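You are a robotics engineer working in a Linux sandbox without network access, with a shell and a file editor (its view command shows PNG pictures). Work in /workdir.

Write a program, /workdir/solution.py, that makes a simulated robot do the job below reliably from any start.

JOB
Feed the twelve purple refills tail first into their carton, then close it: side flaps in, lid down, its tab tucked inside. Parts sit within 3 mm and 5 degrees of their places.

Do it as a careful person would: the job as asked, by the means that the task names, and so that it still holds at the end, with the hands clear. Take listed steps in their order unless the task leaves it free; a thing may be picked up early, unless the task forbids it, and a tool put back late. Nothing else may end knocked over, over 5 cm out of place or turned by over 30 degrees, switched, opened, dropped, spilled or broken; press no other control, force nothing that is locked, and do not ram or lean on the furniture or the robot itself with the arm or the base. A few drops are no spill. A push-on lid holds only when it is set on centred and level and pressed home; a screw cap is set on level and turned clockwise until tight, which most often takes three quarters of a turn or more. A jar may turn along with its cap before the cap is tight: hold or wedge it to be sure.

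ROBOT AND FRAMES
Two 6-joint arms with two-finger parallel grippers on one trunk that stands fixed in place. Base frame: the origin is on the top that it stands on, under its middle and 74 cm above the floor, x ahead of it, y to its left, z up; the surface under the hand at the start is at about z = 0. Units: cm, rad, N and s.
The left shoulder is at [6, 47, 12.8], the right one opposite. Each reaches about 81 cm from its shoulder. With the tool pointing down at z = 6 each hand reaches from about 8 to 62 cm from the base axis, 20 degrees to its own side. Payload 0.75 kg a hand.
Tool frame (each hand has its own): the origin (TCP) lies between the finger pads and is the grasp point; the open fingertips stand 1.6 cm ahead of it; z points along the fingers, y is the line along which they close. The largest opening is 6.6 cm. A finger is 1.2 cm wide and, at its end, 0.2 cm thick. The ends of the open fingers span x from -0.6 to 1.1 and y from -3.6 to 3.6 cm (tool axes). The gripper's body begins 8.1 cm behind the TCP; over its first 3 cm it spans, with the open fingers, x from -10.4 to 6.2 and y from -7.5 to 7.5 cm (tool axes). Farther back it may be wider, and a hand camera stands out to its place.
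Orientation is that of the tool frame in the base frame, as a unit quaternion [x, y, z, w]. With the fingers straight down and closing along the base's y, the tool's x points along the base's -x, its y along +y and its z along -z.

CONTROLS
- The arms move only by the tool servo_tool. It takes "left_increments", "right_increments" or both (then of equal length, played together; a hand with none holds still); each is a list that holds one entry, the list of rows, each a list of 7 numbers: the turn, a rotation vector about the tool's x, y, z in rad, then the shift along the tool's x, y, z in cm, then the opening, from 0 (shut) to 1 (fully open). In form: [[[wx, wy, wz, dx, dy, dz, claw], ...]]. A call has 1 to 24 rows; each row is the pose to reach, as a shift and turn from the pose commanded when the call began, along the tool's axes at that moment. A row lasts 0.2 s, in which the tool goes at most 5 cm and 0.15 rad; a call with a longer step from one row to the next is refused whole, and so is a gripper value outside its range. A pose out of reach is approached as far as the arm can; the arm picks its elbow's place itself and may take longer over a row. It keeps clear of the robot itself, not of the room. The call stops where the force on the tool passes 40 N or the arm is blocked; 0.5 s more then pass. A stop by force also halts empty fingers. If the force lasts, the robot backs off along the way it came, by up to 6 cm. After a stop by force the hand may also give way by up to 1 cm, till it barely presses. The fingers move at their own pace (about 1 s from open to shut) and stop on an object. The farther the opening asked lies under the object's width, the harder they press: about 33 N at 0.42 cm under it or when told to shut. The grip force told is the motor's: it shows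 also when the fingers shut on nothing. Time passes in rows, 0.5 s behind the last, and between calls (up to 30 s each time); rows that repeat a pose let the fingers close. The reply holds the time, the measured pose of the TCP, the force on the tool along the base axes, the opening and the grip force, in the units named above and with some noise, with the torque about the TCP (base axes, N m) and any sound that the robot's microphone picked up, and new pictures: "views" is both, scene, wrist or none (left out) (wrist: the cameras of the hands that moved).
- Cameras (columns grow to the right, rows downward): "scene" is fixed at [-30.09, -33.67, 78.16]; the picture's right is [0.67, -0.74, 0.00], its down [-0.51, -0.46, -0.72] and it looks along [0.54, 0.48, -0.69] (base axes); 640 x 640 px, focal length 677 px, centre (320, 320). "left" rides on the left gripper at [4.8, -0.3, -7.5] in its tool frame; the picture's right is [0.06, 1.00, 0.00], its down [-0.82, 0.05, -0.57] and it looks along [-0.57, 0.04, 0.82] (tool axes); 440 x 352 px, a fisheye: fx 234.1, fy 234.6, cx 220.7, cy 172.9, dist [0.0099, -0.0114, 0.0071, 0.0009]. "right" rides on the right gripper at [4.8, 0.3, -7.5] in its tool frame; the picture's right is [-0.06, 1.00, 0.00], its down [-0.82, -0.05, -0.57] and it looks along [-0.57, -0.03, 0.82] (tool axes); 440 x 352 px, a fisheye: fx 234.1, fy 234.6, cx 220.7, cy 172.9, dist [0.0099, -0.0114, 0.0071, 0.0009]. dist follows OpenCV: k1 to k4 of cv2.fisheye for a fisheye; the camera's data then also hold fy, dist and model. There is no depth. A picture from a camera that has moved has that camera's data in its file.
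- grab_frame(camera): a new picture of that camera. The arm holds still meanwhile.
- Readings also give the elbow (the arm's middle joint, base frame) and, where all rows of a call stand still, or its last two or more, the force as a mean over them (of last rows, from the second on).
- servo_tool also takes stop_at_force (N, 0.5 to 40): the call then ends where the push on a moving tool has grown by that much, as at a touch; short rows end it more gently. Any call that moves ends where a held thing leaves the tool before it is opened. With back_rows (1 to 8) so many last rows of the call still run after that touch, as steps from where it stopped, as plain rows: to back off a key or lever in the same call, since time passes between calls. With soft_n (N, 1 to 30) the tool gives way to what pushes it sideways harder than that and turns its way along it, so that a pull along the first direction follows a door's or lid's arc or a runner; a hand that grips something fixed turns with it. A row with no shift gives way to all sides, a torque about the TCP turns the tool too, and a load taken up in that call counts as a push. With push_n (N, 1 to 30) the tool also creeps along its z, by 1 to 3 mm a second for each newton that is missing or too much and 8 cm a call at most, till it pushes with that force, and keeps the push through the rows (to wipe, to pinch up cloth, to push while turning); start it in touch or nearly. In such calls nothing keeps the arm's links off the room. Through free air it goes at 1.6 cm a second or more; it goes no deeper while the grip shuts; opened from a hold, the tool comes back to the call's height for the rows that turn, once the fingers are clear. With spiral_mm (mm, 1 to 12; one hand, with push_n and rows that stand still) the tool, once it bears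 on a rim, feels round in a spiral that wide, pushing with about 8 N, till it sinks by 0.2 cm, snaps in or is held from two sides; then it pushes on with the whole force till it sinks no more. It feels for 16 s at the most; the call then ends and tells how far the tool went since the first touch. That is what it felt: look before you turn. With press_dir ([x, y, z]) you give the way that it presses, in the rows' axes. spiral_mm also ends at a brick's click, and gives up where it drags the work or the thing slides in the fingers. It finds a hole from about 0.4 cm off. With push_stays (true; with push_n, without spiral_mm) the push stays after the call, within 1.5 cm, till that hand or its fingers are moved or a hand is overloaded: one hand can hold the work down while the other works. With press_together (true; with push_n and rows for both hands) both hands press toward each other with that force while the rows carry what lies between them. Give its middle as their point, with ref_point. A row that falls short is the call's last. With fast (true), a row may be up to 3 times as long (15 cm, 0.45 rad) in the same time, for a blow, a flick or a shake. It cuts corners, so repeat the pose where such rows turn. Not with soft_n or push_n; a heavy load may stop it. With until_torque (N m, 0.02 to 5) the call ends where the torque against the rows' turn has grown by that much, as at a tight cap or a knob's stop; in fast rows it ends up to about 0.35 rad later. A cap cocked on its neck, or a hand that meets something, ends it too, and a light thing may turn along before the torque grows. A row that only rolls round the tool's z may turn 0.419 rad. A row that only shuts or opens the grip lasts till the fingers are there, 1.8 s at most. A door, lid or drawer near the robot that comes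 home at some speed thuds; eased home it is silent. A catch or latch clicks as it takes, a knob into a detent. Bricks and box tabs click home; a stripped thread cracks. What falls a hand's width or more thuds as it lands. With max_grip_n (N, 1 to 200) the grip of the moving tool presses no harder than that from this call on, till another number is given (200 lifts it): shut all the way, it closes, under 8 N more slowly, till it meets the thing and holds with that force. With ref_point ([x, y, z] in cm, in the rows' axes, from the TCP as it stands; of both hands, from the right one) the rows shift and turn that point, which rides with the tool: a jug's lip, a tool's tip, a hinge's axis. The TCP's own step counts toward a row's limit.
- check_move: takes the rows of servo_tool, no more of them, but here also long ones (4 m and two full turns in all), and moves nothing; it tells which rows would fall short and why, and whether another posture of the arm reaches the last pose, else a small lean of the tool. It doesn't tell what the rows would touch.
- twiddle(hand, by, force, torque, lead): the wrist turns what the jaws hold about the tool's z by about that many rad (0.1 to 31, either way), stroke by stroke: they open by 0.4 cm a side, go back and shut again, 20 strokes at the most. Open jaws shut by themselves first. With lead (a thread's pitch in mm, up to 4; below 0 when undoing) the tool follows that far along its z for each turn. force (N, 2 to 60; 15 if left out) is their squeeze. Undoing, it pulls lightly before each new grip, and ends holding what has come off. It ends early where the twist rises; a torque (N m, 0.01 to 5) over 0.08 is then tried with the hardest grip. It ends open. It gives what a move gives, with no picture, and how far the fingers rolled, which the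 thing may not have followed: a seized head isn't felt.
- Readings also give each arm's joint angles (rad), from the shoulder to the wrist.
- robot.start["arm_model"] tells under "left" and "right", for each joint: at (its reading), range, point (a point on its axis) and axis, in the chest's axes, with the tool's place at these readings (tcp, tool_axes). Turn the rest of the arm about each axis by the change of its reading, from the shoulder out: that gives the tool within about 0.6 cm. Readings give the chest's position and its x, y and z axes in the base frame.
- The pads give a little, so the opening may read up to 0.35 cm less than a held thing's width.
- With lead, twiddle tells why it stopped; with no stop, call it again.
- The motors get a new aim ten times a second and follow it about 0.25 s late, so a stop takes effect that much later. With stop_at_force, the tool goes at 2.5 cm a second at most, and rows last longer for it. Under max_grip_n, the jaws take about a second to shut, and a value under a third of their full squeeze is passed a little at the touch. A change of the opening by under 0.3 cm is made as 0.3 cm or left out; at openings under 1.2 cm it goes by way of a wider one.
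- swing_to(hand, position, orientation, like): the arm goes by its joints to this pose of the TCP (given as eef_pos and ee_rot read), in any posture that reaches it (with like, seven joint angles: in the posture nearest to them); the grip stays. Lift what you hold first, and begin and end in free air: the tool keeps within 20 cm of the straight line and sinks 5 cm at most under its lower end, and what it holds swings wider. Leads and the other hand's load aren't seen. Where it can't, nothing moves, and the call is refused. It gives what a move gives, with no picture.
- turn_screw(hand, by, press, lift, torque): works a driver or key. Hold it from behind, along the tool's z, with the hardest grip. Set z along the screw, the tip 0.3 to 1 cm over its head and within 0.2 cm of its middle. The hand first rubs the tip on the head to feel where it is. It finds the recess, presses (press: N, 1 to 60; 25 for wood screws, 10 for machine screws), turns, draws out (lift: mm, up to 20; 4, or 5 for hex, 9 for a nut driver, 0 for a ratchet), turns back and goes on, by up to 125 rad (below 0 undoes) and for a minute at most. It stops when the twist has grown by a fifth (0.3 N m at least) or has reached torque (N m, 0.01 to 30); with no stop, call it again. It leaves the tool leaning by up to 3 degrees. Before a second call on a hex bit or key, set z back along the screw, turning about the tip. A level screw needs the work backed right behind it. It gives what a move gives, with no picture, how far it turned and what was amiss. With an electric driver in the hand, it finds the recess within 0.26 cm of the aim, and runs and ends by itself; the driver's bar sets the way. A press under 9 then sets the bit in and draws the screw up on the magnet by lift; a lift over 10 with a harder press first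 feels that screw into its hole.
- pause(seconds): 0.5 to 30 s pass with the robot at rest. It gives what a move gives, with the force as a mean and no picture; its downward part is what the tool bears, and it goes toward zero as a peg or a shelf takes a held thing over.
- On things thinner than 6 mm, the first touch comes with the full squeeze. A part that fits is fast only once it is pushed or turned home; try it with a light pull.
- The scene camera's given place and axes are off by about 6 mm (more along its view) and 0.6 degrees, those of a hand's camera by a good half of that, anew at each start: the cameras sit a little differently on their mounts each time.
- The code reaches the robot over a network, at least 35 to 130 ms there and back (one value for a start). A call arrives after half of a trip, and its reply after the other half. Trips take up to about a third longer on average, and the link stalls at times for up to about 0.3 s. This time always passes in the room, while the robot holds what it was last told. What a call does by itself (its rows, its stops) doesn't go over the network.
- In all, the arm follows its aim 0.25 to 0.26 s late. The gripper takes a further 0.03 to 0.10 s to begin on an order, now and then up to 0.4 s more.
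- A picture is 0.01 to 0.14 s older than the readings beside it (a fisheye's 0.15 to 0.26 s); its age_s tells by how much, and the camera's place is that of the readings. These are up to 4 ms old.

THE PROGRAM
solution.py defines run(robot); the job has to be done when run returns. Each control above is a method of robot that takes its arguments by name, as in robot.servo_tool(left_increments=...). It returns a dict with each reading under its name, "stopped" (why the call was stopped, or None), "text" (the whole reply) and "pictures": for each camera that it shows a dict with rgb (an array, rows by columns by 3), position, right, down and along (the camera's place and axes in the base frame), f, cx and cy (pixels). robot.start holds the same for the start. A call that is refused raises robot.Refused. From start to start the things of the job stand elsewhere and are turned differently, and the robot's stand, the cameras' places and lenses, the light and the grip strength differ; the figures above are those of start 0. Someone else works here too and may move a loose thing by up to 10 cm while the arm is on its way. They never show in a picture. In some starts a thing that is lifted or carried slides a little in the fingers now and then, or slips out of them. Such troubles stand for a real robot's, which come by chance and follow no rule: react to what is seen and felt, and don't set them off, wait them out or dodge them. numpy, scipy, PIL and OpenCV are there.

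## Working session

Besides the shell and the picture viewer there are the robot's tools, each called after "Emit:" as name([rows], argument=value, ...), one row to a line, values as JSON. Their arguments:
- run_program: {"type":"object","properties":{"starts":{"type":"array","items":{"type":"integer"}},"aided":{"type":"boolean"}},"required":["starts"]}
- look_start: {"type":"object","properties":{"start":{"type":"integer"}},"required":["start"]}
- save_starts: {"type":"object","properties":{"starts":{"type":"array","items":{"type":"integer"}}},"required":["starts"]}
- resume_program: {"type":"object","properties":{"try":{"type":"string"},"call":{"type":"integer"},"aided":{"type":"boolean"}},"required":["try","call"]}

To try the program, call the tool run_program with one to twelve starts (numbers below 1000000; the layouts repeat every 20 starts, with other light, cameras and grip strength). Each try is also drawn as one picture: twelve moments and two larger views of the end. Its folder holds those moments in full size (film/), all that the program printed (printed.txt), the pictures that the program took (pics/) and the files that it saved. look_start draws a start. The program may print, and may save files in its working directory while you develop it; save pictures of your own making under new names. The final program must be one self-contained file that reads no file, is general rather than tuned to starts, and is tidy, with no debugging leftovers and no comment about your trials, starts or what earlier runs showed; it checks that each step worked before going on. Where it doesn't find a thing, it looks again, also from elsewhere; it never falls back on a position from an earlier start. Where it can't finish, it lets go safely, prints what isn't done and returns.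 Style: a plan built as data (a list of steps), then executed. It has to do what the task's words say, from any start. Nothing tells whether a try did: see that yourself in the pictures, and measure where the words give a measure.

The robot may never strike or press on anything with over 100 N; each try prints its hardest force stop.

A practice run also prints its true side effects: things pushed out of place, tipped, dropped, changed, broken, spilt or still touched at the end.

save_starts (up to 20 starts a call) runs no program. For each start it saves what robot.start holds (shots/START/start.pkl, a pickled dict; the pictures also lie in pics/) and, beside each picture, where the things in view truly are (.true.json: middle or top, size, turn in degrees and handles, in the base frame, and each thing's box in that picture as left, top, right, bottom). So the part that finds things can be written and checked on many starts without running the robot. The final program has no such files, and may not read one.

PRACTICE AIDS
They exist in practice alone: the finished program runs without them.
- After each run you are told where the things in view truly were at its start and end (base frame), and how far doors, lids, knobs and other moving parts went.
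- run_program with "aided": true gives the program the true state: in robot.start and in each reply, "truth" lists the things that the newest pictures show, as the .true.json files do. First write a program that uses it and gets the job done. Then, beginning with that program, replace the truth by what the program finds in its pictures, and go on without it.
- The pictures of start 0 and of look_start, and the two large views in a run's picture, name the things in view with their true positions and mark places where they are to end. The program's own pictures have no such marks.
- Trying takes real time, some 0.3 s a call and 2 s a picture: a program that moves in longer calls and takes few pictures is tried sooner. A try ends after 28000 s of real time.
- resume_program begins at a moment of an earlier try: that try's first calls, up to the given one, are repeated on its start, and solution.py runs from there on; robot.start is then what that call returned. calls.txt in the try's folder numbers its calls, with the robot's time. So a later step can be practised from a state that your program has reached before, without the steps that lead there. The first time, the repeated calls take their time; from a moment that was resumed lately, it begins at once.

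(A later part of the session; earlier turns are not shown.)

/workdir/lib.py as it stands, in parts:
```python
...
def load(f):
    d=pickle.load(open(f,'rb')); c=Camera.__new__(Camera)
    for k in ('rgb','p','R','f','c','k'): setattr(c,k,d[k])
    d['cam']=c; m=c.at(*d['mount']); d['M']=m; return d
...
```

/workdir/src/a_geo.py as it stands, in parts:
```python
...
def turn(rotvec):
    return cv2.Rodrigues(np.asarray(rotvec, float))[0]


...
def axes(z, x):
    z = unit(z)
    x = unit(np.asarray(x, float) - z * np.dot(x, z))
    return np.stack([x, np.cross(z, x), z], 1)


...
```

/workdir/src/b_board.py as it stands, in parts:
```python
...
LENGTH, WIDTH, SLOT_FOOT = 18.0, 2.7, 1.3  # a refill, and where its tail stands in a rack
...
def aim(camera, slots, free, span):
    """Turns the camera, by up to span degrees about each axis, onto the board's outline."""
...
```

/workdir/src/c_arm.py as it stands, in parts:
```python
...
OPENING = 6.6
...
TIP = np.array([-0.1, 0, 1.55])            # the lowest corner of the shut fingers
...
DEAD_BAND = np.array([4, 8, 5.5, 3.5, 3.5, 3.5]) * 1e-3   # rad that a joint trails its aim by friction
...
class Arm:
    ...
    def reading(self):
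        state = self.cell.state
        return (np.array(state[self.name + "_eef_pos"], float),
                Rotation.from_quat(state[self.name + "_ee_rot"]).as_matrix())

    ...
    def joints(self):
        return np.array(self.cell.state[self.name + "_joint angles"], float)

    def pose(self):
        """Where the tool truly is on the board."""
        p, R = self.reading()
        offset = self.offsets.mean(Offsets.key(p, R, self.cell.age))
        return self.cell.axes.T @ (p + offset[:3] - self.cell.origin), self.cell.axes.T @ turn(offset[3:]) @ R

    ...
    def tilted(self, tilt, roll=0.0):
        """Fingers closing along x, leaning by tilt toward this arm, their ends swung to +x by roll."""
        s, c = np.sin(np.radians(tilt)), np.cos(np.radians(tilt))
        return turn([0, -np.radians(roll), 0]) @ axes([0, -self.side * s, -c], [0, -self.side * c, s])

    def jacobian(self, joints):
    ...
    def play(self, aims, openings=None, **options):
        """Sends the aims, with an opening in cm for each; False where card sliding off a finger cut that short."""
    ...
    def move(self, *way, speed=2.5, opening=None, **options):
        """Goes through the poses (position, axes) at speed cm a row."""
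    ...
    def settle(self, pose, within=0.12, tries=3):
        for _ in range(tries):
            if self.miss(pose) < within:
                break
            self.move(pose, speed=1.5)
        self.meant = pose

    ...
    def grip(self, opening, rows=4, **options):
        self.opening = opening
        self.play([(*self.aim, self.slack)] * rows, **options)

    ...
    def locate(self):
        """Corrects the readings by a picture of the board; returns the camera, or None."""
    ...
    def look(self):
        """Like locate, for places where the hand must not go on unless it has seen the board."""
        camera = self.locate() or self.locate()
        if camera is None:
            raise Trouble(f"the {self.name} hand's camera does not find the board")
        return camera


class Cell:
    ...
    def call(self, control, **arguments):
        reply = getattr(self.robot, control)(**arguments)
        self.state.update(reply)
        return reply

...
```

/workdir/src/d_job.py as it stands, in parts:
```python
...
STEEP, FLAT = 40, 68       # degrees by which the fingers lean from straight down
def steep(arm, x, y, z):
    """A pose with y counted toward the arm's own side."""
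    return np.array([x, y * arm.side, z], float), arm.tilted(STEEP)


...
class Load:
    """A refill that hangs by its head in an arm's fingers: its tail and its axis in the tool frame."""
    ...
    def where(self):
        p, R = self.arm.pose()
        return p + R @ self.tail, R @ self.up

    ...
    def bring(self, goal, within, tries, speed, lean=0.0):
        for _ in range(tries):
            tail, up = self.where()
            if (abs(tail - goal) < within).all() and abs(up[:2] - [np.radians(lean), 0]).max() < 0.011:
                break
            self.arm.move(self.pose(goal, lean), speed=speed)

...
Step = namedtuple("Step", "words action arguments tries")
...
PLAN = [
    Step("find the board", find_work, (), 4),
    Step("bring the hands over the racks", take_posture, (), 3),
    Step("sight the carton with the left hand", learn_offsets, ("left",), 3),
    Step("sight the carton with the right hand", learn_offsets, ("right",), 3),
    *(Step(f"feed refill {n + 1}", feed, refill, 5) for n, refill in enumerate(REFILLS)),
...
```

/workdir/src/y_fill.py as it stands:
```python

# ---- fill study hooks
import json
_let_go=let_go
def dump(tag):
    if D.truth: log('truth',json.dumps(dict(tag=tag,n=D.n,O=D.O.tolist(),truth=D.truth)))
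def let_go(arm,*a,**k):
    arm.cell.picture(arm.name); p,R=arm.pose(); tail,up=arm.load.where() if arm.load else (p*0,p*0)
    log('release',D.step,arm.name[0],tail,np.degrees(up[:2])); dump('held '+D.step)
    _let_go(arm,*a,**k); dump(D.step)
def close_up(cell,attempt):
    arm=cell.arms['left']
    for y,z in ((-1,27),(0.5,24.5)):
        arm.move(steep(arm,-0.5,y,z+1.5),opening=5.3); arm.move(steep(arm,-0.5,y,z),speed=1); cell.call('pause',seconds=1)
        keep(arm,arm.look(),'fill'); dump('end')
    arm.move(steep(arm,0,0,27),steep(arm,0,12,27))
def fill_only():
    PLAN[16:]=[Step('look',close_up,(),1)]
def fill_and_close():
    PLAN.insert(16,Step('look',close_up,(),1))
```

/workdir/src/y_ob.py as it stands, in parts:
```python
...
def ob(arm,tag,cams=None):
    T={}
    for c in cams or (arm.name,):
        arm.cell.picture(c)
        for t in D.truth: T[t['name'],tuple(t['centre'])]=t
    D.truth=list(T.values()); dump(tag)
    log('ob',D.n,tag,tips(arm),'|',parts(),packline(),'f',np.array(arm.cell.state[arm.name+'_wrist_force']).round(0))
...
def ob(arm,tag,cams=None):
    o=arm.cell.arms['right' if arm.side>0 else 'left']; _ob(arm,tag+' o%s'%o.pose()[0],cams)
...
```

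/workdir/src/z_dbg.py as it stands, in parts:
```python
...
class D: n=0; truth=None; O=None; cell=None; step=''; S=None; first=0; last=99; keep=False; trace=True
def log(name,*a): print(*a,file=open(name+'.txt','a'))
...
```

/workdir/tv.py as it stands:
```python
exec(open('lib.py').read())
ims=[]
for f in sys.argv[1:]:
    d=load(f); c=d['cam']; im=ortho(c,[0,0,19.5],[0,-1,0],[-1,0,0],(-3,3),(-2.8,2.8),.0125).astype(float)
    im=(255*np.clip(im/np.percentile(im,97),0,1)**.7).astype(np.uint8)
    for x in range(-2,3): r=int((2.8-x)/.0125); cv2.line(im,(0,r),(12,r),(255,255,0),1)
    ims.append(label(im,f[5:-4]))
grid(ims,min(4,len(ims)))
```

```bash
cd /workdir; python3 tv.py runs/049_start3136/0440_l_fill.pkl runs/049_start3013/*_fill.pkl runs/059_start1021/0497_l_fill.pkl; cat lib.py; cat runs/06[89]_start1021/thick.txt runs/070_start1021/thick.txt
```

```text
import pickle,glob,json,time,sys
for f in ('a_geo','b_board','c_arm'): exec(open(f'/workdir/src/{f}.py').read())
np.set_printoptions(precision=2,suppress=True,linewidth=170)
def load(f):
    d=pickle.load(open(f,'rb')); c=Camera.__new__(Camera)
    for k in ('rgb','p','R','f','c','k'): setattr(c,k,d[k])
    d['cam']=c; m=c.at(*d['mount']); d['M']=m; return d
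def pic(f):
    j=json.load(open(f[:-4]+'.json')); j['rgb']=cv2.imread(f)[...,::-1].copy(); return Camera(j)
def ortho(c,o,u,v,ur,vr,res=.01,gain=None):
    a=np.arange(*ur,res); b=np.arange(*vr,res); P=np.array(o,float)+a[None,:,None]*np.array(u,float)+b[:,None,None]*np.array(v,float)
    uv=c.project(P).astype(np.float32); im=cv2.remap(c.rgb,uv[...,0],uv[...,1],cv2.INTER_CUBIC)
    return im if gain is None else (255*(im/255)**gain).astype(np.uint8)
def grid(ims,cols,out='/workdir/v/a.png'):
    h=max(i.shape[0] for i in ims); w=max(i.shape[1] for i in ims)
    ims=[np.pad(i if i.ndim==3 else np.dstack([i]*3),((0,h-i.shape[0]+2),(0,w-i.shape[1]+2),(0,0))) for i in ims]
    ims=ims+[ims[0]*0]*(-len(ims)%cols)
    cv2.imwrite(out,np.vstack([np.hstack(ims[i:i+cols]) for i in range(0,len(ims),cols)])[...,::-1])
def label(im,t): im=np.ascontiguousarray(im); cv2.putText(im,t,(3,14),0,.5,(255,255,0),1); return im
tail [-3.74  0.49 23.54] [-0.   -0.01  1.  ]
z 29.8 f 3.9 0.03:0.40 0.12:0.40 0.30:0.34 0.51:0.40 0.62:0.34 0.85:0.40 1.13:0.37 1.55:0.40
z 32.0 f 3.5 -0.07:0.34 0.08:0.40 0.29:0.34 0.43:0.40 0.57:0.36 0.74:0.40 1.03:0.37 1.50:0.40
z 33.7 f 11.7 0.04:0.37 0.13:0.34 0.24:0.40 0.39:0.34 0.56:0.40 0.87:0.34 1.04:0.40 1.44:0.37
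z 40.0 f 3.9 -0.05:0.37 0.08:0.40 0.23:0.34 0.42:0.40 0.53:0.34 0.78:0.40 1.03:1.64 1.43:1.71
z 41.2 f 4.6 0.02:0.34 0.12:0.37 0.26:0.34 0.43:0.40 0.56:0.34 0.75:1.40 1.05:1.71 1.39:1.77
z 24.1 f 0.1 -0.02:0.00 0.18:0.00 0.29:0.00 0.40:0.00 0.62:0.00 0.76:0.00 1.10:0.00 1.44:0.00
z 23.5 f 0.1 -0.03:0.00 0.12:0.00 0.24:0.00 0.41:0.00 0.55:0.00 0.75:0.00 1.12:0.00 1.49:0.00
z 20.6 f 0.1 -0.05:0.00 0.13:0.00 0.27:0.00 0.44:0.00 0.64:0.00 0.78:0.00 1.09:0.00 1.44:0.00
z 18.1 f 0.0 -0.04:0.00 0.13:0.00 0.26:0.00 0.40:0.00 0.54:0.00 0.78:0.00 1.07:0.00 1.49:0.00
z 15.2 f 0.0 -0.07:0.00 0.21:0.00 0.33:0.00 0.42:0.00 0.56:0.00 0.83:0.00 1.09:0.03 1.50:0.06
tail [-4.02  0.93 23.85] [0. 0. 1.]
z 25.9 x -4.19 f 0.1 -0.54:0.00 -0.43:0.00 -0.40:0.00 -0.33:0.00 -0.23:0.00 -0.12:0.00 -0.06:0.00 0.08:0.00 0.09:0.03 0.20:0.00 0.26:0.00 0.34:0.00 0.38:0.03 0.50:0.00 0.53:0.00 0.66:0.00 0.71:0.00 0.82:0.00 0.85:0.03 0.92:0.00 1.10:0.00
z 31.0 x -3.92 f 3.6 -0.52:0.06 -0.50:0.00 -0.33:0.00 -0.30:0.00 -0.15:0.00 -0.15:0.00 0.04:0.00 0.06:0.00 0.06:0.00 0.14:0.00 0.26:0.00 0.33:0.00 0.39:0.00 0.55:0.00 0.56:0.00 0.71:0.00 0.74:0.00 0.84:0.00 0.88:0.00 0.93:0.00 1.14:0.22
z 35.7 x -4.09 f 15.6 -0.52:0.00 -0.43:0.00 -0.37:0.00 -0.31:0.00 -0.15:0.00 -0.14:0.00 -0.02:0.00 0.01:0.00 0.05:0.00 0.16:0.00 0.18:0.00 0.35:0.00 0.36:0.00 0.51:0.00 0.60:0.15 0.72:0.22 0.78:0.09 0.82:0.22 0.96:0.28 0.96:0.28 1.07:0.31
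tail [-4.02  1.33 23.93] [-0.   -0.01  1.  ]
z 26.7 x -4.16 f 12.8 -0.21:0.25 0.11:0.31 0.15:0.28 0.30:0.37 0.34:0.34 0.41:0.34 0.41:0.37 0.45:0.37 0.52:0.34 0.67:0.37 0.79:0.34 0.88:0.37 0.92:0.34 1.06:0.40 1.08:0.34 1.24:0.40 1.25:0.34 1.31:0.40 1.32:0.40 1.37:0.34 1.55:0.40 1.74:0.34
z 31.5 x -4.04 f 13.5 -0.01:0.00 0.13:0.00 0.21:0.00 0.25:0.00 0.36:0.00 0.36:0.00 0.49:0.25 0.56:0.00 0.58:0.00 0.71:0.00 0.83:0.28 0.93:0.19 0.95:0.25 1.06:0.28 1.12:0.28 1.24:0.40 1.28:0.31 1.37:0.37 1.45:0.37 1.55:0.34 1.59:0.34 1.61:0.37
z 36.9 x -4.10 f 4.2 0.05:0.00 0.10:0.00 0.13:0.00 0.20:0.00 0.33:0.00 0.44:0.00 0.49:0.00 0.58:0.25 0.63:0.22 0.65:0.22 0.75:0.31 0.86:0.34 1.03:0.37 1.05:0.37 1.13:0.37 1.21:0.34 1.22:0.34 1.38:0.37 1.42:0.34 1.51:0.37 1.56:0.34 1.78:0.40
```

View /workdir/v/a.png

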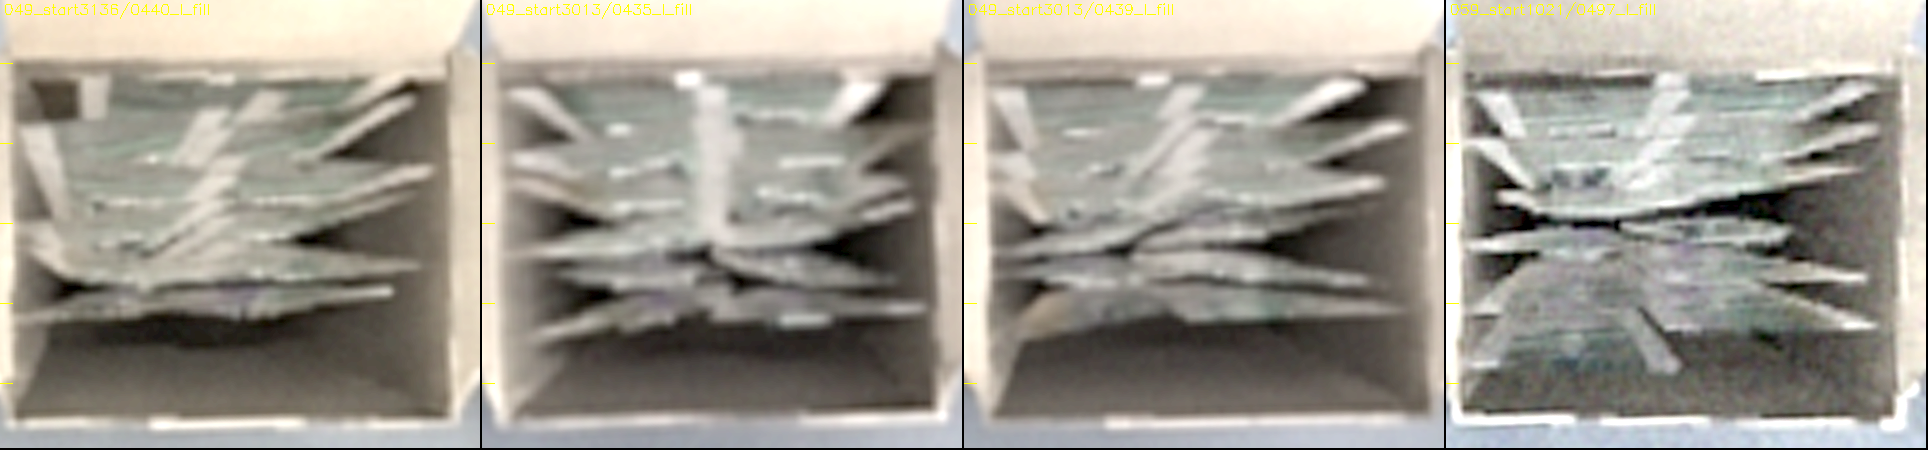

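```bash
cd /workdir/src; ls -lt --time-style=+%H:%M e*.py y_*.py | awk '{print $6,$7,$5}' | tr '\n' ';'; echo; for f in e2[5-9].py e3[0-9].py e4[0-6].py; do echo "== $f: $(grep -E '^def |^PLAN' $f | sed 's/(.*//; s/def //' | tr '\n' ' ')"; done; cat e44.py | head -60
```

```text
08:08 e48.py 1263;07:40 e47.py 2806;07:37 e46.py 1624;07:14 e45.py 733;07:14 y_ob.py 1529;07:11 e44.py 1640;07:02 e43.py 1283;06:59 e42.py 1579;06:34 e41.py 3352;06:18 e40.py 2803;06:07 e39.py 848;05:51 e38.py 865;05:39 e37.py 2103;05:19 e36.py 3008;05:13 e35.py 2395;05:07 e34.py 1211;04:56 e33.py 841;04:45 e32.py 12;04:45 y_fill.py 846;04:08 e31.py 359;03:43 e30.py 14;03:25 e29.py 416;02:38 e28.py 5457;02:34 e27.py 756;02:20 e26.py 1616;02:20 y_close.py 2153;02:13 e25.py 1312;02:01 e24.py 5781;01:54 e23.py 3558;01:47 e22.py 1019;01:39 e21.py 1028;01:36 e20.py 1138;01:32 e19.py 965;01:30 e17.py 958;01:29 e18.py 953;01:19 e16.py 375;01:08 e15.py 3441;00:50 e14.py 3143;00:42 e13.py 956;00:36 e12.py 2532;00:32 e11.py 939;00:23 e10.py 2690;00:15 e5.py 2479;00:07 e9.py 1029;00:01 e8.py 2234;23:55 e7.py 1540;
== e25.py: run 
== e26.py: run 
== e27.py: run 
== e28.py: run inside fill close 
== e29.py: confirm run 
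== e30.py: 
== e31.py: play 
== e32.py: 
== e33.py: lower let_go PLAN[4:16]=[Step 
== e34.py: trial PLAN[4:]=[Step 
== e35.py: _pose creep lower let_go run PLAN[4:16]=[Step put_back 
== e36.py: _pose creep lower let_go run PLAN[4:16]=[Step put_back PLAN[14:]=[Step 
== e37.py: _pose lower tipat note top comb PLAN[4:16]=[Step put_back PLAN[16:]=[Step 
== e38.py: peek glide fold_flap PLAN[16:]=[Step 
== e39.py: rock PLAN[16:]=[Step 
== e40.py: _pose creep lower _lg let_go run PLAN[4:16]=[Step put_back 
== e41.py: _pose creep edge lower _lg let_go run PLAN[4:16]=[Step put_back 
== e42.py: crease clamp flaps withdraw PLAN[16:]=[Step 
== e43.py: go lid tuck PLAN[16:]=[None,None,None,Step 
== e44.py: jaws corners vice shove PLAN[16:]=[Step 
== e45.py: kick PLAN[16:]=[Step 
== e46.py: tong top nudge kick PLAN[16:]=[Step 
LOW=[((-7.5,-13,5),(6.5,-2.7,19)),((-4.5,-30,6),(4.5,-7.5,27))]
def jaws(arm,x,y,z,roll,w=OPENING): return fingertip(arm,arm.tilted(STEEP,roll),x,y,z-RIM,w)
def corners(a):
    p,R=a.pose(); c=R[:,1]*np.sign(R[0,1]); w=a.width()
    return 'F%s B%s w%.2f %.0fN f%s'%(p+R@TIP-c*w/2,p+R@TIP+c*w/2,w,a.cell.state[a.name+'_gripper_force'],np.array(a.cell.state[a.name+'_wrist_force']).round(0))
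def vice(cell,attempt):
    L,R=cell.arms.values()
    L.move(steep(L,0,0,27),opening=5.3); L.look()
    def see(tag): ob(L,tag+' '+corners(R))
    R.move(steep(R,-0.7,14,22),opening=OPENING); R.locate()
    R.move(jaws(R,-4,8,9,4)); R.locate(); R.move(jaws(R,-4.0,5.2,6.9,4),speed=.8); R.locate(); R.settle(jaws(R,-4.0,5.2,6.9,4),.1,3); see('outside')
    R.move(jaws(R,-4.0,3.1,6.8,4),speed=.5); R.locate(); R.settle(jaws(R,-4.0,3.1,6.8,4),.1,2); see('around')
    R.move(jaws(R,-3.9,3.1,6.0,11),speed=.2); R.locate(); R.settle(jaws(R,-3.9,3.1,6.0,11),.1,2); see('rolled')
    R.grip(5.5,8,max_grip_n=6); see('6N'); R.grip(5.0,8,max_grip_n=20); see('20N'); CARTON.extend(LOW); state_of(cell,17)
def shove(cell,attempt):
    L,R=cell.arms.values()
    at=lambda x:(np.array([x,3.0,17.8]),L.tilted(FLAT))
    L.move(steep(L,0,9,27),opening=OPENING); L.move((np.array([0,8,18.5]),L.tilted(FLAT))); L.locate(); L.move(at(0),speed=.7); L.locate(); L.settle(at(0),.1,3)
    for s in (1,-1):
        for d in (1.0,1.3,1.6,2.0):
            L.glide(at(s*d),OPENING,pressing=True); ob(L,'push %.1f at %.2f'%(s*d,L.pose()[0][0]),('scene',))
        L.move(at(0),speed=.2); ob(L,'back',('scene',))
PLAN[16:]=[Step('vice',vice,(),1),Step('shove',shove,(),1)]
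```

```bash
cd /workdir; for r in 052_start1021 053_start1021 054_start1021 055_start1021 056_start1021 060_start1021 061_start1021 062_start1021 063_start1021; do echo "== $r $(tail -3 runs/$r/solution.py | cut -c1-150 | tr '\n' '~')"; [ -f runs/$r/ob.txt ] && cut -c1-170 runs/$r/ob.txt | awk '{print}' | tail -12; done
```

```text
== 052_start1021 PLAN[4:16]=[Step(f"feed refill {n + 1}", feed, (("left","right")[n%2], max(-1.95,min(-0.2,X(n)-0.6)), X(n), 5.6 if n<4 else 5.1), 1) for n in range(12~def put_back(arm): pass~fill_only()~
== 053_start1021 PLAN[4:16]=[Step(f"feed refill {n + 1}", feed, (("left","right")[n%2], max(-1.95,min(-0.2,X(n)-0.6)), X(n), 19.1 if n<10 else 20.4), 1) for n in range~def put_back(arm): pass~PLAN[14:]=[Step("look",close_up,(),1)]~
== 054_start1021 PLAN[4:16]=[Step(f"feed refill {n + 1}", feed, (("left","right")[n%2], float(np.clip(x-.5,-1.3,-.2)), x, (6.2,6.2,5.4,5.4)[n] if n<4 else 5.1), 3) for~def put_back(arm): pass~PLAN[16:]=[Step("comb",comb,("left",1.45,0.15,0.55,0.4),1)]~
== 055_start1021     Step("fold in the left flap", fold_flap, ("left", -0.6, OPENING, 16), 3),~    Step("bring the lid down", lower_lid, (), 1),Step('peek',peek,(),1),~    Step("tuck in the tab", tuck_tab, (), 3)]~
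== 056_start1021             dump('%.2f %.0fN %s'%(R.pose()[0][0],cell.state['right_wrist_force'][0],T and T[0].get('tilt')))~        R.move(at(0),speed=.1); cell.picture('left'); dump('back')~PLAN[16:]=[Step("comb",comb,("left",1.35,0.5,0.7,0.4),1),Step('rock',rock,((1,-1),),1)]~
== 060_start1021     for h in (1.3,.9,.45): L.glide(at(-1.9,h),OPENING,pressing=True); ob(L,'both %.1f'%h)~    state_of(cell,19)~PLAN[16:]=[Step('crease',crease,(),1),Step('clamp',clamp,(),1),Step('flaps',flaps,(),1)]~
504 creased T[-0.37 -1.2   0.27] | lef 116.5 lid 120.5 rig 8.1 tuc 12 [2. 0.] UUUUUUUUUUUU f [1. 0. 4.]
506 lifted T[-0.45 -1.54  2.14] | lef 116.5 lid 120.4 rig 46.3 tuc 12 [2. 0.] UUUUUUUUUUUU f [-1.  1. -5.]
== 061_start1021 def withdraw(arm): pass~if D.S and pickle.loads(zlib.decompress(base64.b85decode(D.S)))['number']>17: CARTON.extend(HAND)~PLAN[16:]=[Step('crease',crease,(),1),Step('clamp',clamp,(),1),Step('flaps',flaps,(),1)]~
506 creased T[-0.34 -1.24  0.14] | lef 116.5 lid 120.4 rig 1.7 tuc 12 [2. 0.] UUUUUUUUUUUU f [1. 1. 3.]
508 lifted T[-0.37 -1.6   1.94] | lef 116.5 lid 120.3 rig 44.3 tuc 12 [2. 0.] UUUUUUUUUUU f [-1.  2. -4.]
523 open [-0.07 -1.33 16.3 ] F[-2.68  4.73] B[2.62 4.75] w5.30 0N | lef 116.5 lid 120.3 rig 44.3 tuc 12 [2. 0.] UUUUUUUUUUUU f [-2.  7. -3.]
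525 clamped [-0.14 -1.4  16.14] 4.62 4.5N F[-2.65  4.87] B[2.65 4.9 ] w5.30 0N | lef 116.5 lid 119.9 rig 44.9 tuc 12 [1.8 0. ] ffffffffffff f [-2.  8. -3.]
541 creased F[-0.71  0.18] B[5.7  1.76] w6.60 0N | lef 0.5 lid 119.5 rig 45.7 tuc 12 [1.8 0. ] fffffffffff f [ 4. -6.  0.]
543 lifted F[-0.84  1.96] B[5.56 3.56] w6.60 0N | lef 43.2 lid 119.4 rig 45.8 tuc 12 [1.8 0.1] fffffffffff f [ 0.  0. -5.]
547 over F[-0.66  1.89] B[5.75 3.49] w6.60 0N | lef 43.4 lid 119.3 rig 45.9 tuc 12 [1.8 0.1] fffffffffff f [-2.  6.  1.]
549 both 1.3 F[-0.72  1.64] B[5.68 3.24] w6.60 0N | lef 39 lid 119.3 rig 46 tuc 12 [1.7 0.1] fffffffffff f [-0. -0.  4.]
551 both 0.9 F[-0.77  1.49] B[5.63 3.08] w6.60 0N | lef 34.1 lid 119.2 rig 41.9 tuc 12 [1.7 0. ] fffffffffff f [-1. -0.  5.]
553 both 0.5 F[-0.73  0.95] B[5.68 2.53] w6.60 0N | lef 18.4 lid 119.2 rig 24.4 tuc 12 [ 1.8 -0.2] fffffffffff f [0. 1. 4.]
== 062_start1021     for w in (3.7,2.7,1.7,1.0): go(L,'wedge',-2.0,0,0.3,w,r)~    go(L,'up',-2.3,0,3,1.6,r)~PLAN[16:]=[None,None,None,Step('lid',lid,(),1),Step('tuck',tuck,(),1)]~
584 over o[-0.23 -1.43 16.28] F[-2.77  0.56] B[2.97 1.37] w5.80 0N | lef 2.2 lid 4.9 rig 2.2 tuc 16.3 [ 1.8 -0.2] ffffffffffff f [ 3. -7.  1.]
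587 over o[-0.24 -1.43 16.28] F[-2.96  0.4 ] B[2.78 1.19] w5.80 0N | lef 2 lid 3.5 rig 2 tuc 16.4 [ 1.8 -0.2] ffffffffffff f [ 3. -7. -2.]
589 bend o[-0.16 -1.48 16.27] F[-2.7   0.02] B[3.07 0.81] w5.83 0N | lef 1.5 lid 0.1 rig 1.5 tuc 33.4 [ 1.8 -0.2] ffffffffffff f [1. 1. 4.]
591 bend o[-0.14 -1.53 16.22] F[-2.75 -0.15] B[3.   0.63] w5.80 0N | lef 1.5 lid 0.2 rig 1.5 tuc 35.2 [ 1.8 -0.3] ffffffffffff f [-1.  1.  7.]
593 lift o[-0.15 -1.52 16.24] F[-2.84 -0.26] B[2.93 0.6 ] w5.83 1N | lef 1.6 lid 1.2 rig 1.6 tuc 43.1 [ 1.8 -0.3] ffffffffffff f [-0. -1. -2.]
595 in o[ 0.02 -1.53 16.28] F[-2.51 -0.13] B[2.48 0.58] w5.05 1N | lef 1.9 lid 3.3 rig 1.9 tuc 55.7 [ 2.  -0.3] ffffffffffff f [-1.  1. -4.]
597 in o[ 0.07 -1.54 16.3 ] F[-2.16  0.42] B[2.57 1.09] w4.77 1N | lef 2.8 lid 8.8 rig 2.8 tuc 72.8 [ 2.1 -0.3] ffffffffffff f [-3. -0. -4.]
599 wedge o[ 0.16 -1.55 16.31] F[-2.09  0.31] B[1.63 0.83] w3.75 1N | lef 2.5 lid 7.1 rig 2.5 tuc 68.9 [ 2.3 -0.3] Ufffffffffff f [ 1. -6. -1.]
601 wedge o[ 0.23 -1.59 16.28] F[-1.94  0.4 ] B[0.94 0.81] w2.91 1N | lef 2.6 lid 7.7 rig 2.6 tuc 70.4 [ 2.4 -0.4] Ufffffffffff f [ 2. -5.  0.]
603 wedge o[ 0.28 -1.61 16.27] F[-1.9   0.28] B[-0.33  0.5 ] w1.58 1N | lef 2.1 lid 4.6 rig 2.1 tuc 61.2 [ 2.5 -0.4] UUffffffffff f [ 1. -5. -1.]
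605 wedge o[ 0.25 -1.6  16.27] F[-1.88  0.24] B[-0.87  0.38] w1.02 0N | lef 1.6 lid 1.4 rig 1.6 tuc 43.8 [ 2.4 -0.4] Ufffffffffff f [ 2. -6.  1.]
607 up o[ 0.05 -1.53 16.28] F[-2.07  2.53] B[-0.45  2.76] w1.64 0N | lef 7.4 lid 31.9 rig 7.4 tuc 34.5 [ 2.1 -0.3] ffffffffffff f [ 2. -1. -4.]
== 063_start1021             L.glide(at(s*d),OPENING,pressing=True); ob(L,'push %.1f at %.2f'%(s*d,L.pose()[0][0]),('scene',))~        L.move(at(0),speed=.2); ob(L,'back',('scene',))~PLAN[16:]=[Step('vice',vice,(),1),Step('shove',shove,(),1)]~
513 6N F[-3.66 -3.04  6.17] B[ 1.66 -2.98  7.19] w5.42 1N f[ 0.  5. -2.] o[-1.23 -3.93  7.91] F[-2.76  4.89] B[2.54 4.93] w5.30 0N | lid 120.4 rig 118.1 tuc 12 [2.3 1.2] 
515 20N F[-3.55 -3.09  6.18] B[ 1.44 -3.04  7.11] w5.08 1N f[-2.  2. -3.] o[-1.27 -3.99  7.88] F[-2.76  4.9 ] B[2.54 4.94] w5.30 0N | lid 120.3 rig 118.1 tuc 12 [2.5 1.2]
523 push 1.0 at 0.86 o[-1.27 -3.99  7.94] F[-2.45 -3.05] B[ 4.15 -3.07] w6.60 0N | lef 116.5 lid 120.1 rig 118.1 tuc 12 [2.5 1.2] UUUUUUUUUUU f [-4.  4. -1.]
525 push 1.3 at 1.11 o[-1.27 -3.99  7.96] F[-2.2  -3.01] B[ 4.4  -3.03] w6.60 0N | lef 116.5 lid 120 rig 118.1 tuc 12 [2.7 1.2] \\\\\\\\\\\ f [-5.  5. -2.]
527 push 1.6 at 1.32 o[-1.27 -3.99  7.98] F[-1.99 -2.95] B[ 4.61 -2.96] w6.60 0N | lef 116.5 lid 119.9 rig 118.1 [2.9 1.2] bbbbbbbbbbb\ f [-4.  5. -0.]
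529 push 2.0 at 1.47 o[-1.27 -3.99  7.99] F[-1.85 -2.97] B[ 4.75 -2.98] w6.60 0N | lef 116.5 lid 119.9 rig 118.1 [3.1 1.2] bbbbbbbbbbbb f [-6.  6. -0.]
531 back o[-1.26 -3.99  8.02] F[-2.7  -2.92] B[ 3.9 -2.9] w6.60 0N | lef 116.5 lid 119.8 rig 118.1 tuc 12 [2.4 1.2] UUUUUUUUUUU f [ 4. -5. -2.]
533 push -1.0 at -0.41 o[-1.26 -3.99  8.04] F[-3.68 -2.86] B[ 2.91 -2.86] w6.60 0N | lef 116.5 lid 119.7 rig 118.1 [2.4 1.2] UUUUUUUUUUU f [ 5. -6. -0.]
535 push -1.3 at -0.66 o[-1.26 -3.99  8.05] F[-3.94 -2.82] B[ 2.66 -2.8 ] w6.60 0N | lef 116.6 lid 119.7 rig 118.1 [2.4 1.2] UUUUUUUUUUU f [ 4. -6. -2.]
537 push -1.6 at -0.99 o[-1.26 -3.99  8.06] F[-4.27 -2.9 ] B[ 2.33 -2.9 ] w6.60 0N | lef 116.6 lid 119.6 rig 118.1 [2.4 1.2] UUUUUUUUUUU f [ 4. -6. -1.]
539 push -2.0 at -1.22 o[-1.26 -3.99  8.07] F[-4.49 -2.83] B[ 2.11 -2.82] w6.60 0N | lef 116.6 lid 119.6 rig 118.1 [2.2 1.3] fffffffffff f [ 5. -6. -1.]
541 back o[-1.25 -3.96  8.09] F[-3.77 -3.2 ] B[ 2.82 -3.19] w6.60 0N | lef 116.6 lid 119.5 rig 118.1 tuc 12 [2.6 1.2] ffffffffff f [-5.  4. -1.]
```

```bash
cd /workdir; ./st.sh 059_start1021 16; cat src/e46.py; cat > src/e49.py <<'E'
def tong(arm,x,y,z,tilt=55):
    R=arm.tilted(tilt); return np.array([x,y*arm.side,z])-R@TIP,R
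def press(cell,attempt):
    L,R=cell.arms.values()
    for x in (1.1,-1.0):
        R.move(steep(R,0,0,27),opening=5.3); R.locate(); R.move(tong(R,x,-1.2,21,25),opening=0,speed=1); R.locate(); R.settle(tong(R,x,-1.2,20.4,25),.08,4)
        ob(R,'over')
        p0,R0=R.aim
        for d in (1,1.5,2,3,4,5):
            r=cell.call('servo_tool',right_increments=[[[0,0,0,*(R0.T@[0,0,-(1 if d in(1,3,4,5) else .5)*k/5]).tolist(),0] for k in (1,2,3,4,5,5,5)]])
            print(d,(R.pose()[0]+R.pose()[1]@TIP).round(2),np.round(r['right_wrist_force']),r['stopped'],[l for l in r['text'].split('\n') if 'sound' in l or 'click' in l])
            R.aim=(p0-[0,0,d],R0)
            if r['stopped'] or r['right_wrist_force'][2]>28: break
        ob(R,'pressed')
        p,Q=R.aim; R.play([(p+[0,0,k*.5],Q,R.slack) for k in range(1,19)]); ob(R,'lifted')
    R.move(steep(R,0,14,27),opening=OPENING)
    L.move(steep(L,0,0,27),opening=5.3); L.look(); ob(L,'seen')
    at=lambda x:(np.array([x,-3.0,17.8]),R.tilted(FLAT))
    R.move((np.array([0,-8,18.5]),R.tilted(FLAT))); R.locate(); R.move(at(0),speed=.7); R.locate(); R.settle(at(0),.1,3)
    for s in (1,-1):
        R.move(at(s*2.0),speed=.2); cell.call('pause',seconds=1); ob(L,'push %d'%s)
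        R.move(at(0),speed=.2); cell.call('pause',seconds=1); ob(L,'back')
PLAN[16:]=[Step('press',press,(),1)]
E
./mk.sh a_geo.py b_board.py c_arm.py d_job.py z_dbg.py y_fill.py s_state.py y_ob.py e49.py
```

```text
/workdir/runs/059_start1021/state_16_489.txt
def tong(arm,x,y,z,tilt=55):
    R=arm.tilted(tilt); return np.array([x,y*arm.side,z])-R@TIP,R
def top():
    t=[t for t in D.truth if t['name'].endswith('lid')][0]; c=[t for t in D.truth if t['name'].endswith('refill carton')]
    return 't%.1f'%(t['pivot'][0]-D.O[0]-2.1)+(' c%.1f'%(c[0]['centre'][0]-D.O[0]) if c else '')
def nudge(self,x,within=.03):
    for i in range(12):
        p,R=self.pose(); gap=x-(p+R@TIP)[0]
        if abs(gap)<within: break
        J=self.jacobian(self.joints())[:,0]
        rate=(self.cell.axes.T@(J[:3]+np.cross(J[3:],self.reading()[1]@TIP)))[0]
        change=np.clip(gap/rate,-.006,.006); slack=self.slack.copy(); slack[0]=DEAD_BAND[0]*np.sign(change)
        step=J*(change+.5*(slack-self.slack)[0])
        self.play([(self.aim[0]+step[:3],turn(step[3:])@self.aim[1],slack)]*2)
    return i
def kick(cell,attempt):
    L,R=cell.arms.values()
    L.move(steep(L,0,2,28),opening=5.3); L.look(); log('kick','start',peek(cell,'start'))
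    R.move(steep(R,0,14,24),opening=OPENING); R.locate()
    R.move(tong(R,0,8,13)); R.locate(); R.move(tong(R,0,5.5,11),speed=1); R.locate(); R.settle(tong(R,0,5.5,11),.1,3)
    for z in (11.5,13,14.5,16,17.5):
        R.move(tong(R,0,0.3,z),speed=.5); R.settle(tong(R,0,0.3,z),.1,3); d=.2*(z-1.3)/18.5
        for k in range(8):
            n=nudge(R,-0.03+d*(-1)**k); p,Q=R.pose(); tip=p+Q@TIP
            R.grip(4.55,2); a=peek(cell,'shut',wait=0); ta=top(); w=R.width(); f=cell.state['right_gripper_force']
            R.grip(5.8,2); b=peek(cell,'open')
            log('kick',n,tip,'%.0fN'%f,ta,a,'->',top(),b)
PLAN[16:]=[Step('kick',kick,(),1)]
```

Emit:
resume_program(try="059_start1021", call=489, aided=true)

```text
start 1021: the program ran to its end; ended at 649 s after 56 calls; force stops 0; side effects: none; picture: runs/071_start1021/film.png
truly, at the start (base frame, cm): purple ink refill middle [14.8, 14.0, 10.3], turned 180.0 degrees; purple ink refill middle [22.8, 14.0, 10.3], turned 180.0 degrees; purple ink refill middle [14.8, 18.5, 10.3], turned 180.0 degrees; purple ink refill middle [22.8, 18.5, 10.3], turned 180.0 degrees; purple ink refill middle [14.8, 23.0, 10.3], turned 180.0 degrees; purple ink refill middle [22.8, 23.0, 10.3], turned 180.0 degrees; purple ink refill middle [14.8, -13.0, 10.3], turned 180.0 degrees; purple ink refill middle [22.8, -13.0, 10.3], turned 180.0 degrees; purple ink refill middle [14.8, -17.5, 10.3], turned 180.0 degrees; purple ink refill middle [22.8, -17.5, 10.3], turned 180.0 degrees; purple ink refill middle [14.8, -22.0, 10.3], turned 180.0 degrees; purple ink refill middle [22.8, -22.0, 10.3], turned 180.0 degrees; purple ink carton tuck tab middle [23.4, 0.5, 24.1], turned to 12.0 degrees (shut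 100.0, open 0.0); purple ink carton lid middle [22.0, 0.5, 21.7], turned to 122.0 degrees (shut 0.0, open 150.0); purple ink carton left flap middle [19.0, 3.6, 21.1], turned to 112.0 degrees (shut 0.0, open 140.0); purple ink carton right flap middle [19.0, -2.7, 21.0], turned to 118.0 degrees (shut 0.0, open 140.0)
truly, at the end (base frame, cm): purple ink refill middle [17.7, -0.8, 10.5], turned 0.0 degrees; purple ink refill middle [17.2, -0.8, 10.5], turned 0.0 degrees; purple ink refill middle [19.0, -0.6, 10.5], turned 0.0 degrees; purple ink refill middle [18.2, -0.6, 10.5], turned -2.0 degrees; purple ink refill middle [20.1, -0.7, 10.5], turned -7.0 degrees; purple ink refill middle [19.6, -0.8, 10.5], turned -3.0 degrees; purple ink refill middle [17.5, 1.7, 10.5], turned -1.0 degrees; purple ink refill middle [16.9, 1.7, 10.5], turned 0.0 degrees; purple ink refill middle [18.6, 1.4, 10.5], turned 0.0 degrees; purple ink refill middle [18.0, 1.7, 10.5], turned 0.0 degrees; purple ink refill middle [19.9, 1.6, 10.5], turned 2.0 degrees; purple ink refill middle [19.4, 1.7, 10.5], turned 0.0 degrees; purple ink carton right flap middle [19.0, -2.7, 21.0], turned to 118.1 degrees (shut 0.0, open 140.0); purple ink carton tuck tab middle [23.3, 0.4, 24.3], turned to 12.0 degrees (shut 100.0, open 0.0); purple ink carton lid middle [22.0, 0.4, 21.7], turned to 119.5 degrees (shut 0.0, open 150.0); purple ink carton left flap middle [19.0, 3.6, 21.0], turned to 116.6 degrees (shut 0.0, open 140.0)
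truly, parts that move: purple ink carton tuck tab turns from 100 (shut) to 0 (open) degrees: 12 at the start, 12 to 12 on the way, 12 at the end; purple ink carton lid turns from 0 (shut) to 150 (open) degrees: 122 at the start, 119.5 to 122 on the way, 119.5 at the end; purple ink carton left flap turns from 0 (shut) to 140 (open) degrees: 112 at the start, 112 to 116.6 on the way, 116.6 at the end; purple ink carton right flap turns from 0 (shut) to 140 (open) degrees: 118 at the start, 118 to 118.1 on the way, 118.1 at the end
1 [ 1.01  1.32 19.52] [3. 9. 2.] None []
1.5 [ 0.99  1.34 19.5 ] [3. 8. 5.] None []
2 [ 0.99  1.43 19.5 ] [2. 6. 7.] None []
3 [ 0.96  1.47 19.48] [ 1.  4. 12.] None []
4 [ 0.93  1.59 19.48] [ 1.  0. 18.] None []
5 [ 0.98  1.83 19.48] [ 1.  0. 24.] None []
1 [-0.95  1.27 19.5 ] [1. 9. 4.] None []
1.5 [-0.94  1.39 19.51] [2. 8. 6.] None []
2 [-0.92  1.45 19.51] [2. 6. 9.] None []
3 [-0.96  1.56 19.48] [ 1.  4. 13.] None []
4 [-0.89  1.78 19.5 ] [ 0.  3. 20.] None []
5 [-0.85  1.87 19.49] [-0.  1. 25.] None []
Done: twelve refills are in the carton, and it is closed.
lef 116.6 lid 119.5 rig 118.1 tuc 12 [ 2.1 -0.1]
```

```bash
cd /workdir; python3 fs.py steps runs/071_start1021 | sed 's/ o\[[^]]*\]//'
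```

```text
071_start1021
  over  t-0.1,0.0 L 1.9,1.2|-2 1.3,1.2|-4 0.7,1.0|-1 -0.1,1.1|+177 -0.7,1.1|-177 -1.3,1.2|-1 R 1.7,1.2|-16 1.1,1.3|+0 0.4,1.0|-1 -0.3,1.3|+178 -1.0,1.3|-175 -1.8,1.3|+179
  pressed  t-0.0,0.6 L 2.0,1.0|+90 1.4,1.0|+90 0.8,0.8|+91 0.0,0.9|+91 -0.6,0.9|+90 -1.2,1.0|+90 R 1.7,1.4|+90 1.1,1.5|+92 0.4,1.2|+91 -0.3,1.5|+90 -1.0,1.5|+90 -1.7,1.5|+90
  lifted  t-0.0,-0.1 L 2.0,1.3|+3 1.4,1.3|+176 0.8,1.1|-180 -0.1,1.2|+177 -0.6,1.3|-179 -1.3,1.3|-179 R 1.7,1.1|+1 1.1,1.2|-179 0.4,0.9|-180 -0.3,1.2|+179 -1.0,1.2|-177 -1.7,1.2|+1
  over  t-0.0,-0.1 L 2.0,1.3|+3 1.4,1.3|+176 0.8,1.1|-180 -0.1,1.2|+177 -0.6,1.3|-179 -1.3,1.3|-179 R 1.7,1.1|+1 1.1,1.2|-179 0.4,0.9|-180 -0.3,1.2|+179 -1.0,1.2|-177 -1.7,1.2|+1
  pressed  t-0.0,0.6 L 2.0,1.0|+90 1.4,1.0|+90 0.8,0.8|+89 0.0,0.9|+90 -0.6,0.9|+86 -1.2,1.0|+90 R 1.7,1.4|+90 1.1,1.5|+90 0.4,1.2|+89 -0.3,1.5|+88 -1.0,1.5|+82 -1.7,1.5|+90
  lifted  t-0.0,-0.1 L 2.0,1.3|-1 1.4,1.3|+0 0.8,1.1|+0 0.0,1.2|+177 -0.6,1.2|+2 -1.2,1.3|+1 R 1.7,1.1|+2 1.1,1.2|+1 0.4,0.9|+0 -0.3,1.2|+178 -1.0,1.2|+3 -1.7,1.2|+1
  seen  t-0.0,-0.1 L 2.0,1.3|-1 1.4,1.3|+0 0.8,1.1|+0 0.0,1.2|+177 -0.6,1.2|+2 -1.2,1.3|+1 R 1.7,1.1|+2 1.1,1.2|+1 0.4,0.9|+0 -0.3,1.2|+178 -1.0,1.2|+3 -1.7,1.2|+1
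  push 1  t0.5,0.0 L 2.2,1.3|88+4 1.7,1.3|88+3 1.1,1.0|87+3 0.3,1.2|87+2 -0.3,1.2|87+3 -0.8,1.3|87+3 R 2.0,1.1|88+4 1.4,1.2|87+3 0.7,0.9|87+3 0.1,1.2|87+2 -0.6,1.2|87+3 -1.2,1.2|86+2
  back  t-0.1,-0.1 L 1.9,1.3|+31 1.3,1.3|-2 0.7,1.1|-180 -0.1,1.2|+177 -0.7,1.2|-180 -1.3,1.3|+2 R 1.6,1.1|+2 1.0,1.2|-180 0.3,0.9|-180 -0.4,1.2|+179 -1.1,1.2|+2 -2.0,1.2|91-180
  push -1  t-0.7,-0.1 L 1.0,1.2|97+177 0.5,1.3|96-180 -0.1,1.1|96-178 -0.9,1.2|96-179 -1.4,1.3|95-177 -1.9,1.3|94-177 R 0.8,1.1|96-177 0.3,1.2|96-178 -0.5,0.9|96-178 -1.1,1.2|96-178 -1.6,1.2|95-178 -2.2,1.2|93-177
  back  t-0.0,-0.1 L 1.3,1.2|95+173 0.8,1.3|94+177 0.2,1.1|94-180 -0.6,1.1|94+178 -1.1,1.3|93-180 -1.6,1.3|92-180 R 1.1,1.1|95-178 0.6,1.2|94-180 -0.2,0.9|94-180 -0.8,1.2|94-180 -1.3,1.2|93+179 -1.9,1.2|91-180
```

```bash
cd /workdir; cat > src/e50.py <<'E'
GRASP=19.2; TWIST=0.0; SIDE=1.2
DEPTH=20.55-GRASP
def _pose(self, tail, lean=0.0):
    R = turn([0,0,-np.radians(TWIST)]) @ turn([0, np.radians(lean), 0]) @ axes([0, 0, 1], [0, 1, 0]) @ axes(self.up, self.arm.tilted(STEEP)[1]).T
    return np.asarray(tail, float) - R @ self.tail, R
Load.pose=_pose
def creep(self, load, goal, lean, within):
    used=[0,2,5]
    for i in range(16):
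        tail,up = load.where()
        gap = np.r_[goal - tail[:2], 15*(np.radians(lean)-up[0])]
        log('creep',D.step,i,gap)
        if (abs(gap) < within).all():
            break
        J = self.jacobian(self.joints())[:, used]
        motion = self.cell.axes.T @ (J[:3] + np.cross(J[3:].T, self.reading()[1] @ load.tail).T)
        change = np.linalg.solve(np.vstack([motion[:2], 15*(self.cell.axes.T @ J[3:])[1]]), gap)
        change = np.where(abs(change) > [0.0007,0.001,0.002], np.clip(change, -np.array([.003,.003,.008]), [.003,.003,.008]), 0)
        if not change.any(): break
        slack = self.slack.copy()
        slack[used] = np.where(change, DEAD_BAND[used] * np.sign(change), slack[used])
        step = J @ (change + 0.3 * (slack - self.slack)[used])
        self.play([(self.aim[0] + step[:3], turn(step[3:]) @ self.aim[1], slack)] * 2)
def lower(load, x, y, corner):
    arm = load.arm; height=corner-LENGTH+DEPTH; lean=1.5 if x>0.7 else 1.7
    mouth, low, out = load.where()[0][0], max(x - 0.45, -2.0), np.sign(y)
    middle = mouth + (low - mouth) * (0.5 if low < mouth else 0.3)
    arm.move(load.pose([mouth, 0.9 * out, 17]), load.pose([middle, 1.0 * out, 14],.3),
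             load.pose([low, 1.05 * out, 8],1), load.pose([low, 1.05 * out, height + 0.9], lean), speed=0.8)
    arm.locate()
    load.bring([low, 1.1 * out, height], [0.25, 0.2, 0.15], 3, 0.4, lean)
    arm.locate()
    creep(arm,load, [max(x - 0.25, -2.03), SIDE*out], lean, [.15,.1,.08])
    creep(arm,load, [x, SIDE*out], lean, [.05,.06,.08])
def _lg(arm, tight):
    arm.load = None
    arm.grip(0.8)
    p, R = arm.pose()
    arm.move((p + [0, 0, 2.5], R), speed=1)
    arm.move(steep(arm, 0, 0, 26), opening=5.3)
    arm.locate()
    arm.move(steep(arm, 0, 12, 27))
_let_go=_lg
_lg2=let_go
def let_go(arm,tight):
    _lg2(arm,False)
    if any(t['name']=='purple ink refill' and t['tilt']>93 and abs(t['centre'][1]-D.O[1])<4 for t in D.truth): raise KeyboardInterrupt
_run2=run
def run(robot):
    try: _run2(robot)
    except KeyboardInterrupt: print('toppled forward at',D.step)
X=lambda n:1.45-.655*(n//2)-.26*(n%2)
PLAN[4:16]=[Step(f"feed refill {n + 1}", feed, (("left","right","right","left")[n%4], max(-1.8,min(-0.2,X(n)-0.7)), X(n), [21,20.2,19.8,19.8,19.8,20.3][n//2]), 1) for n in range(12)]
def put_back(arm): pass
fill_only()
E
./mk.sh a_geo.py b_board.py c_arm.py d_job.py z_dbg.py y_fill.py e50.py; ls runs/059_start1021/state_4* runs/067_start1384/state_4* runs/057_start3013/state_4*
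```

```text
runs/057_start3013/state_4_29.txt
runs/059_start1021/state_4_27.txt
runs/067_start1384/state_4_28.txt
```

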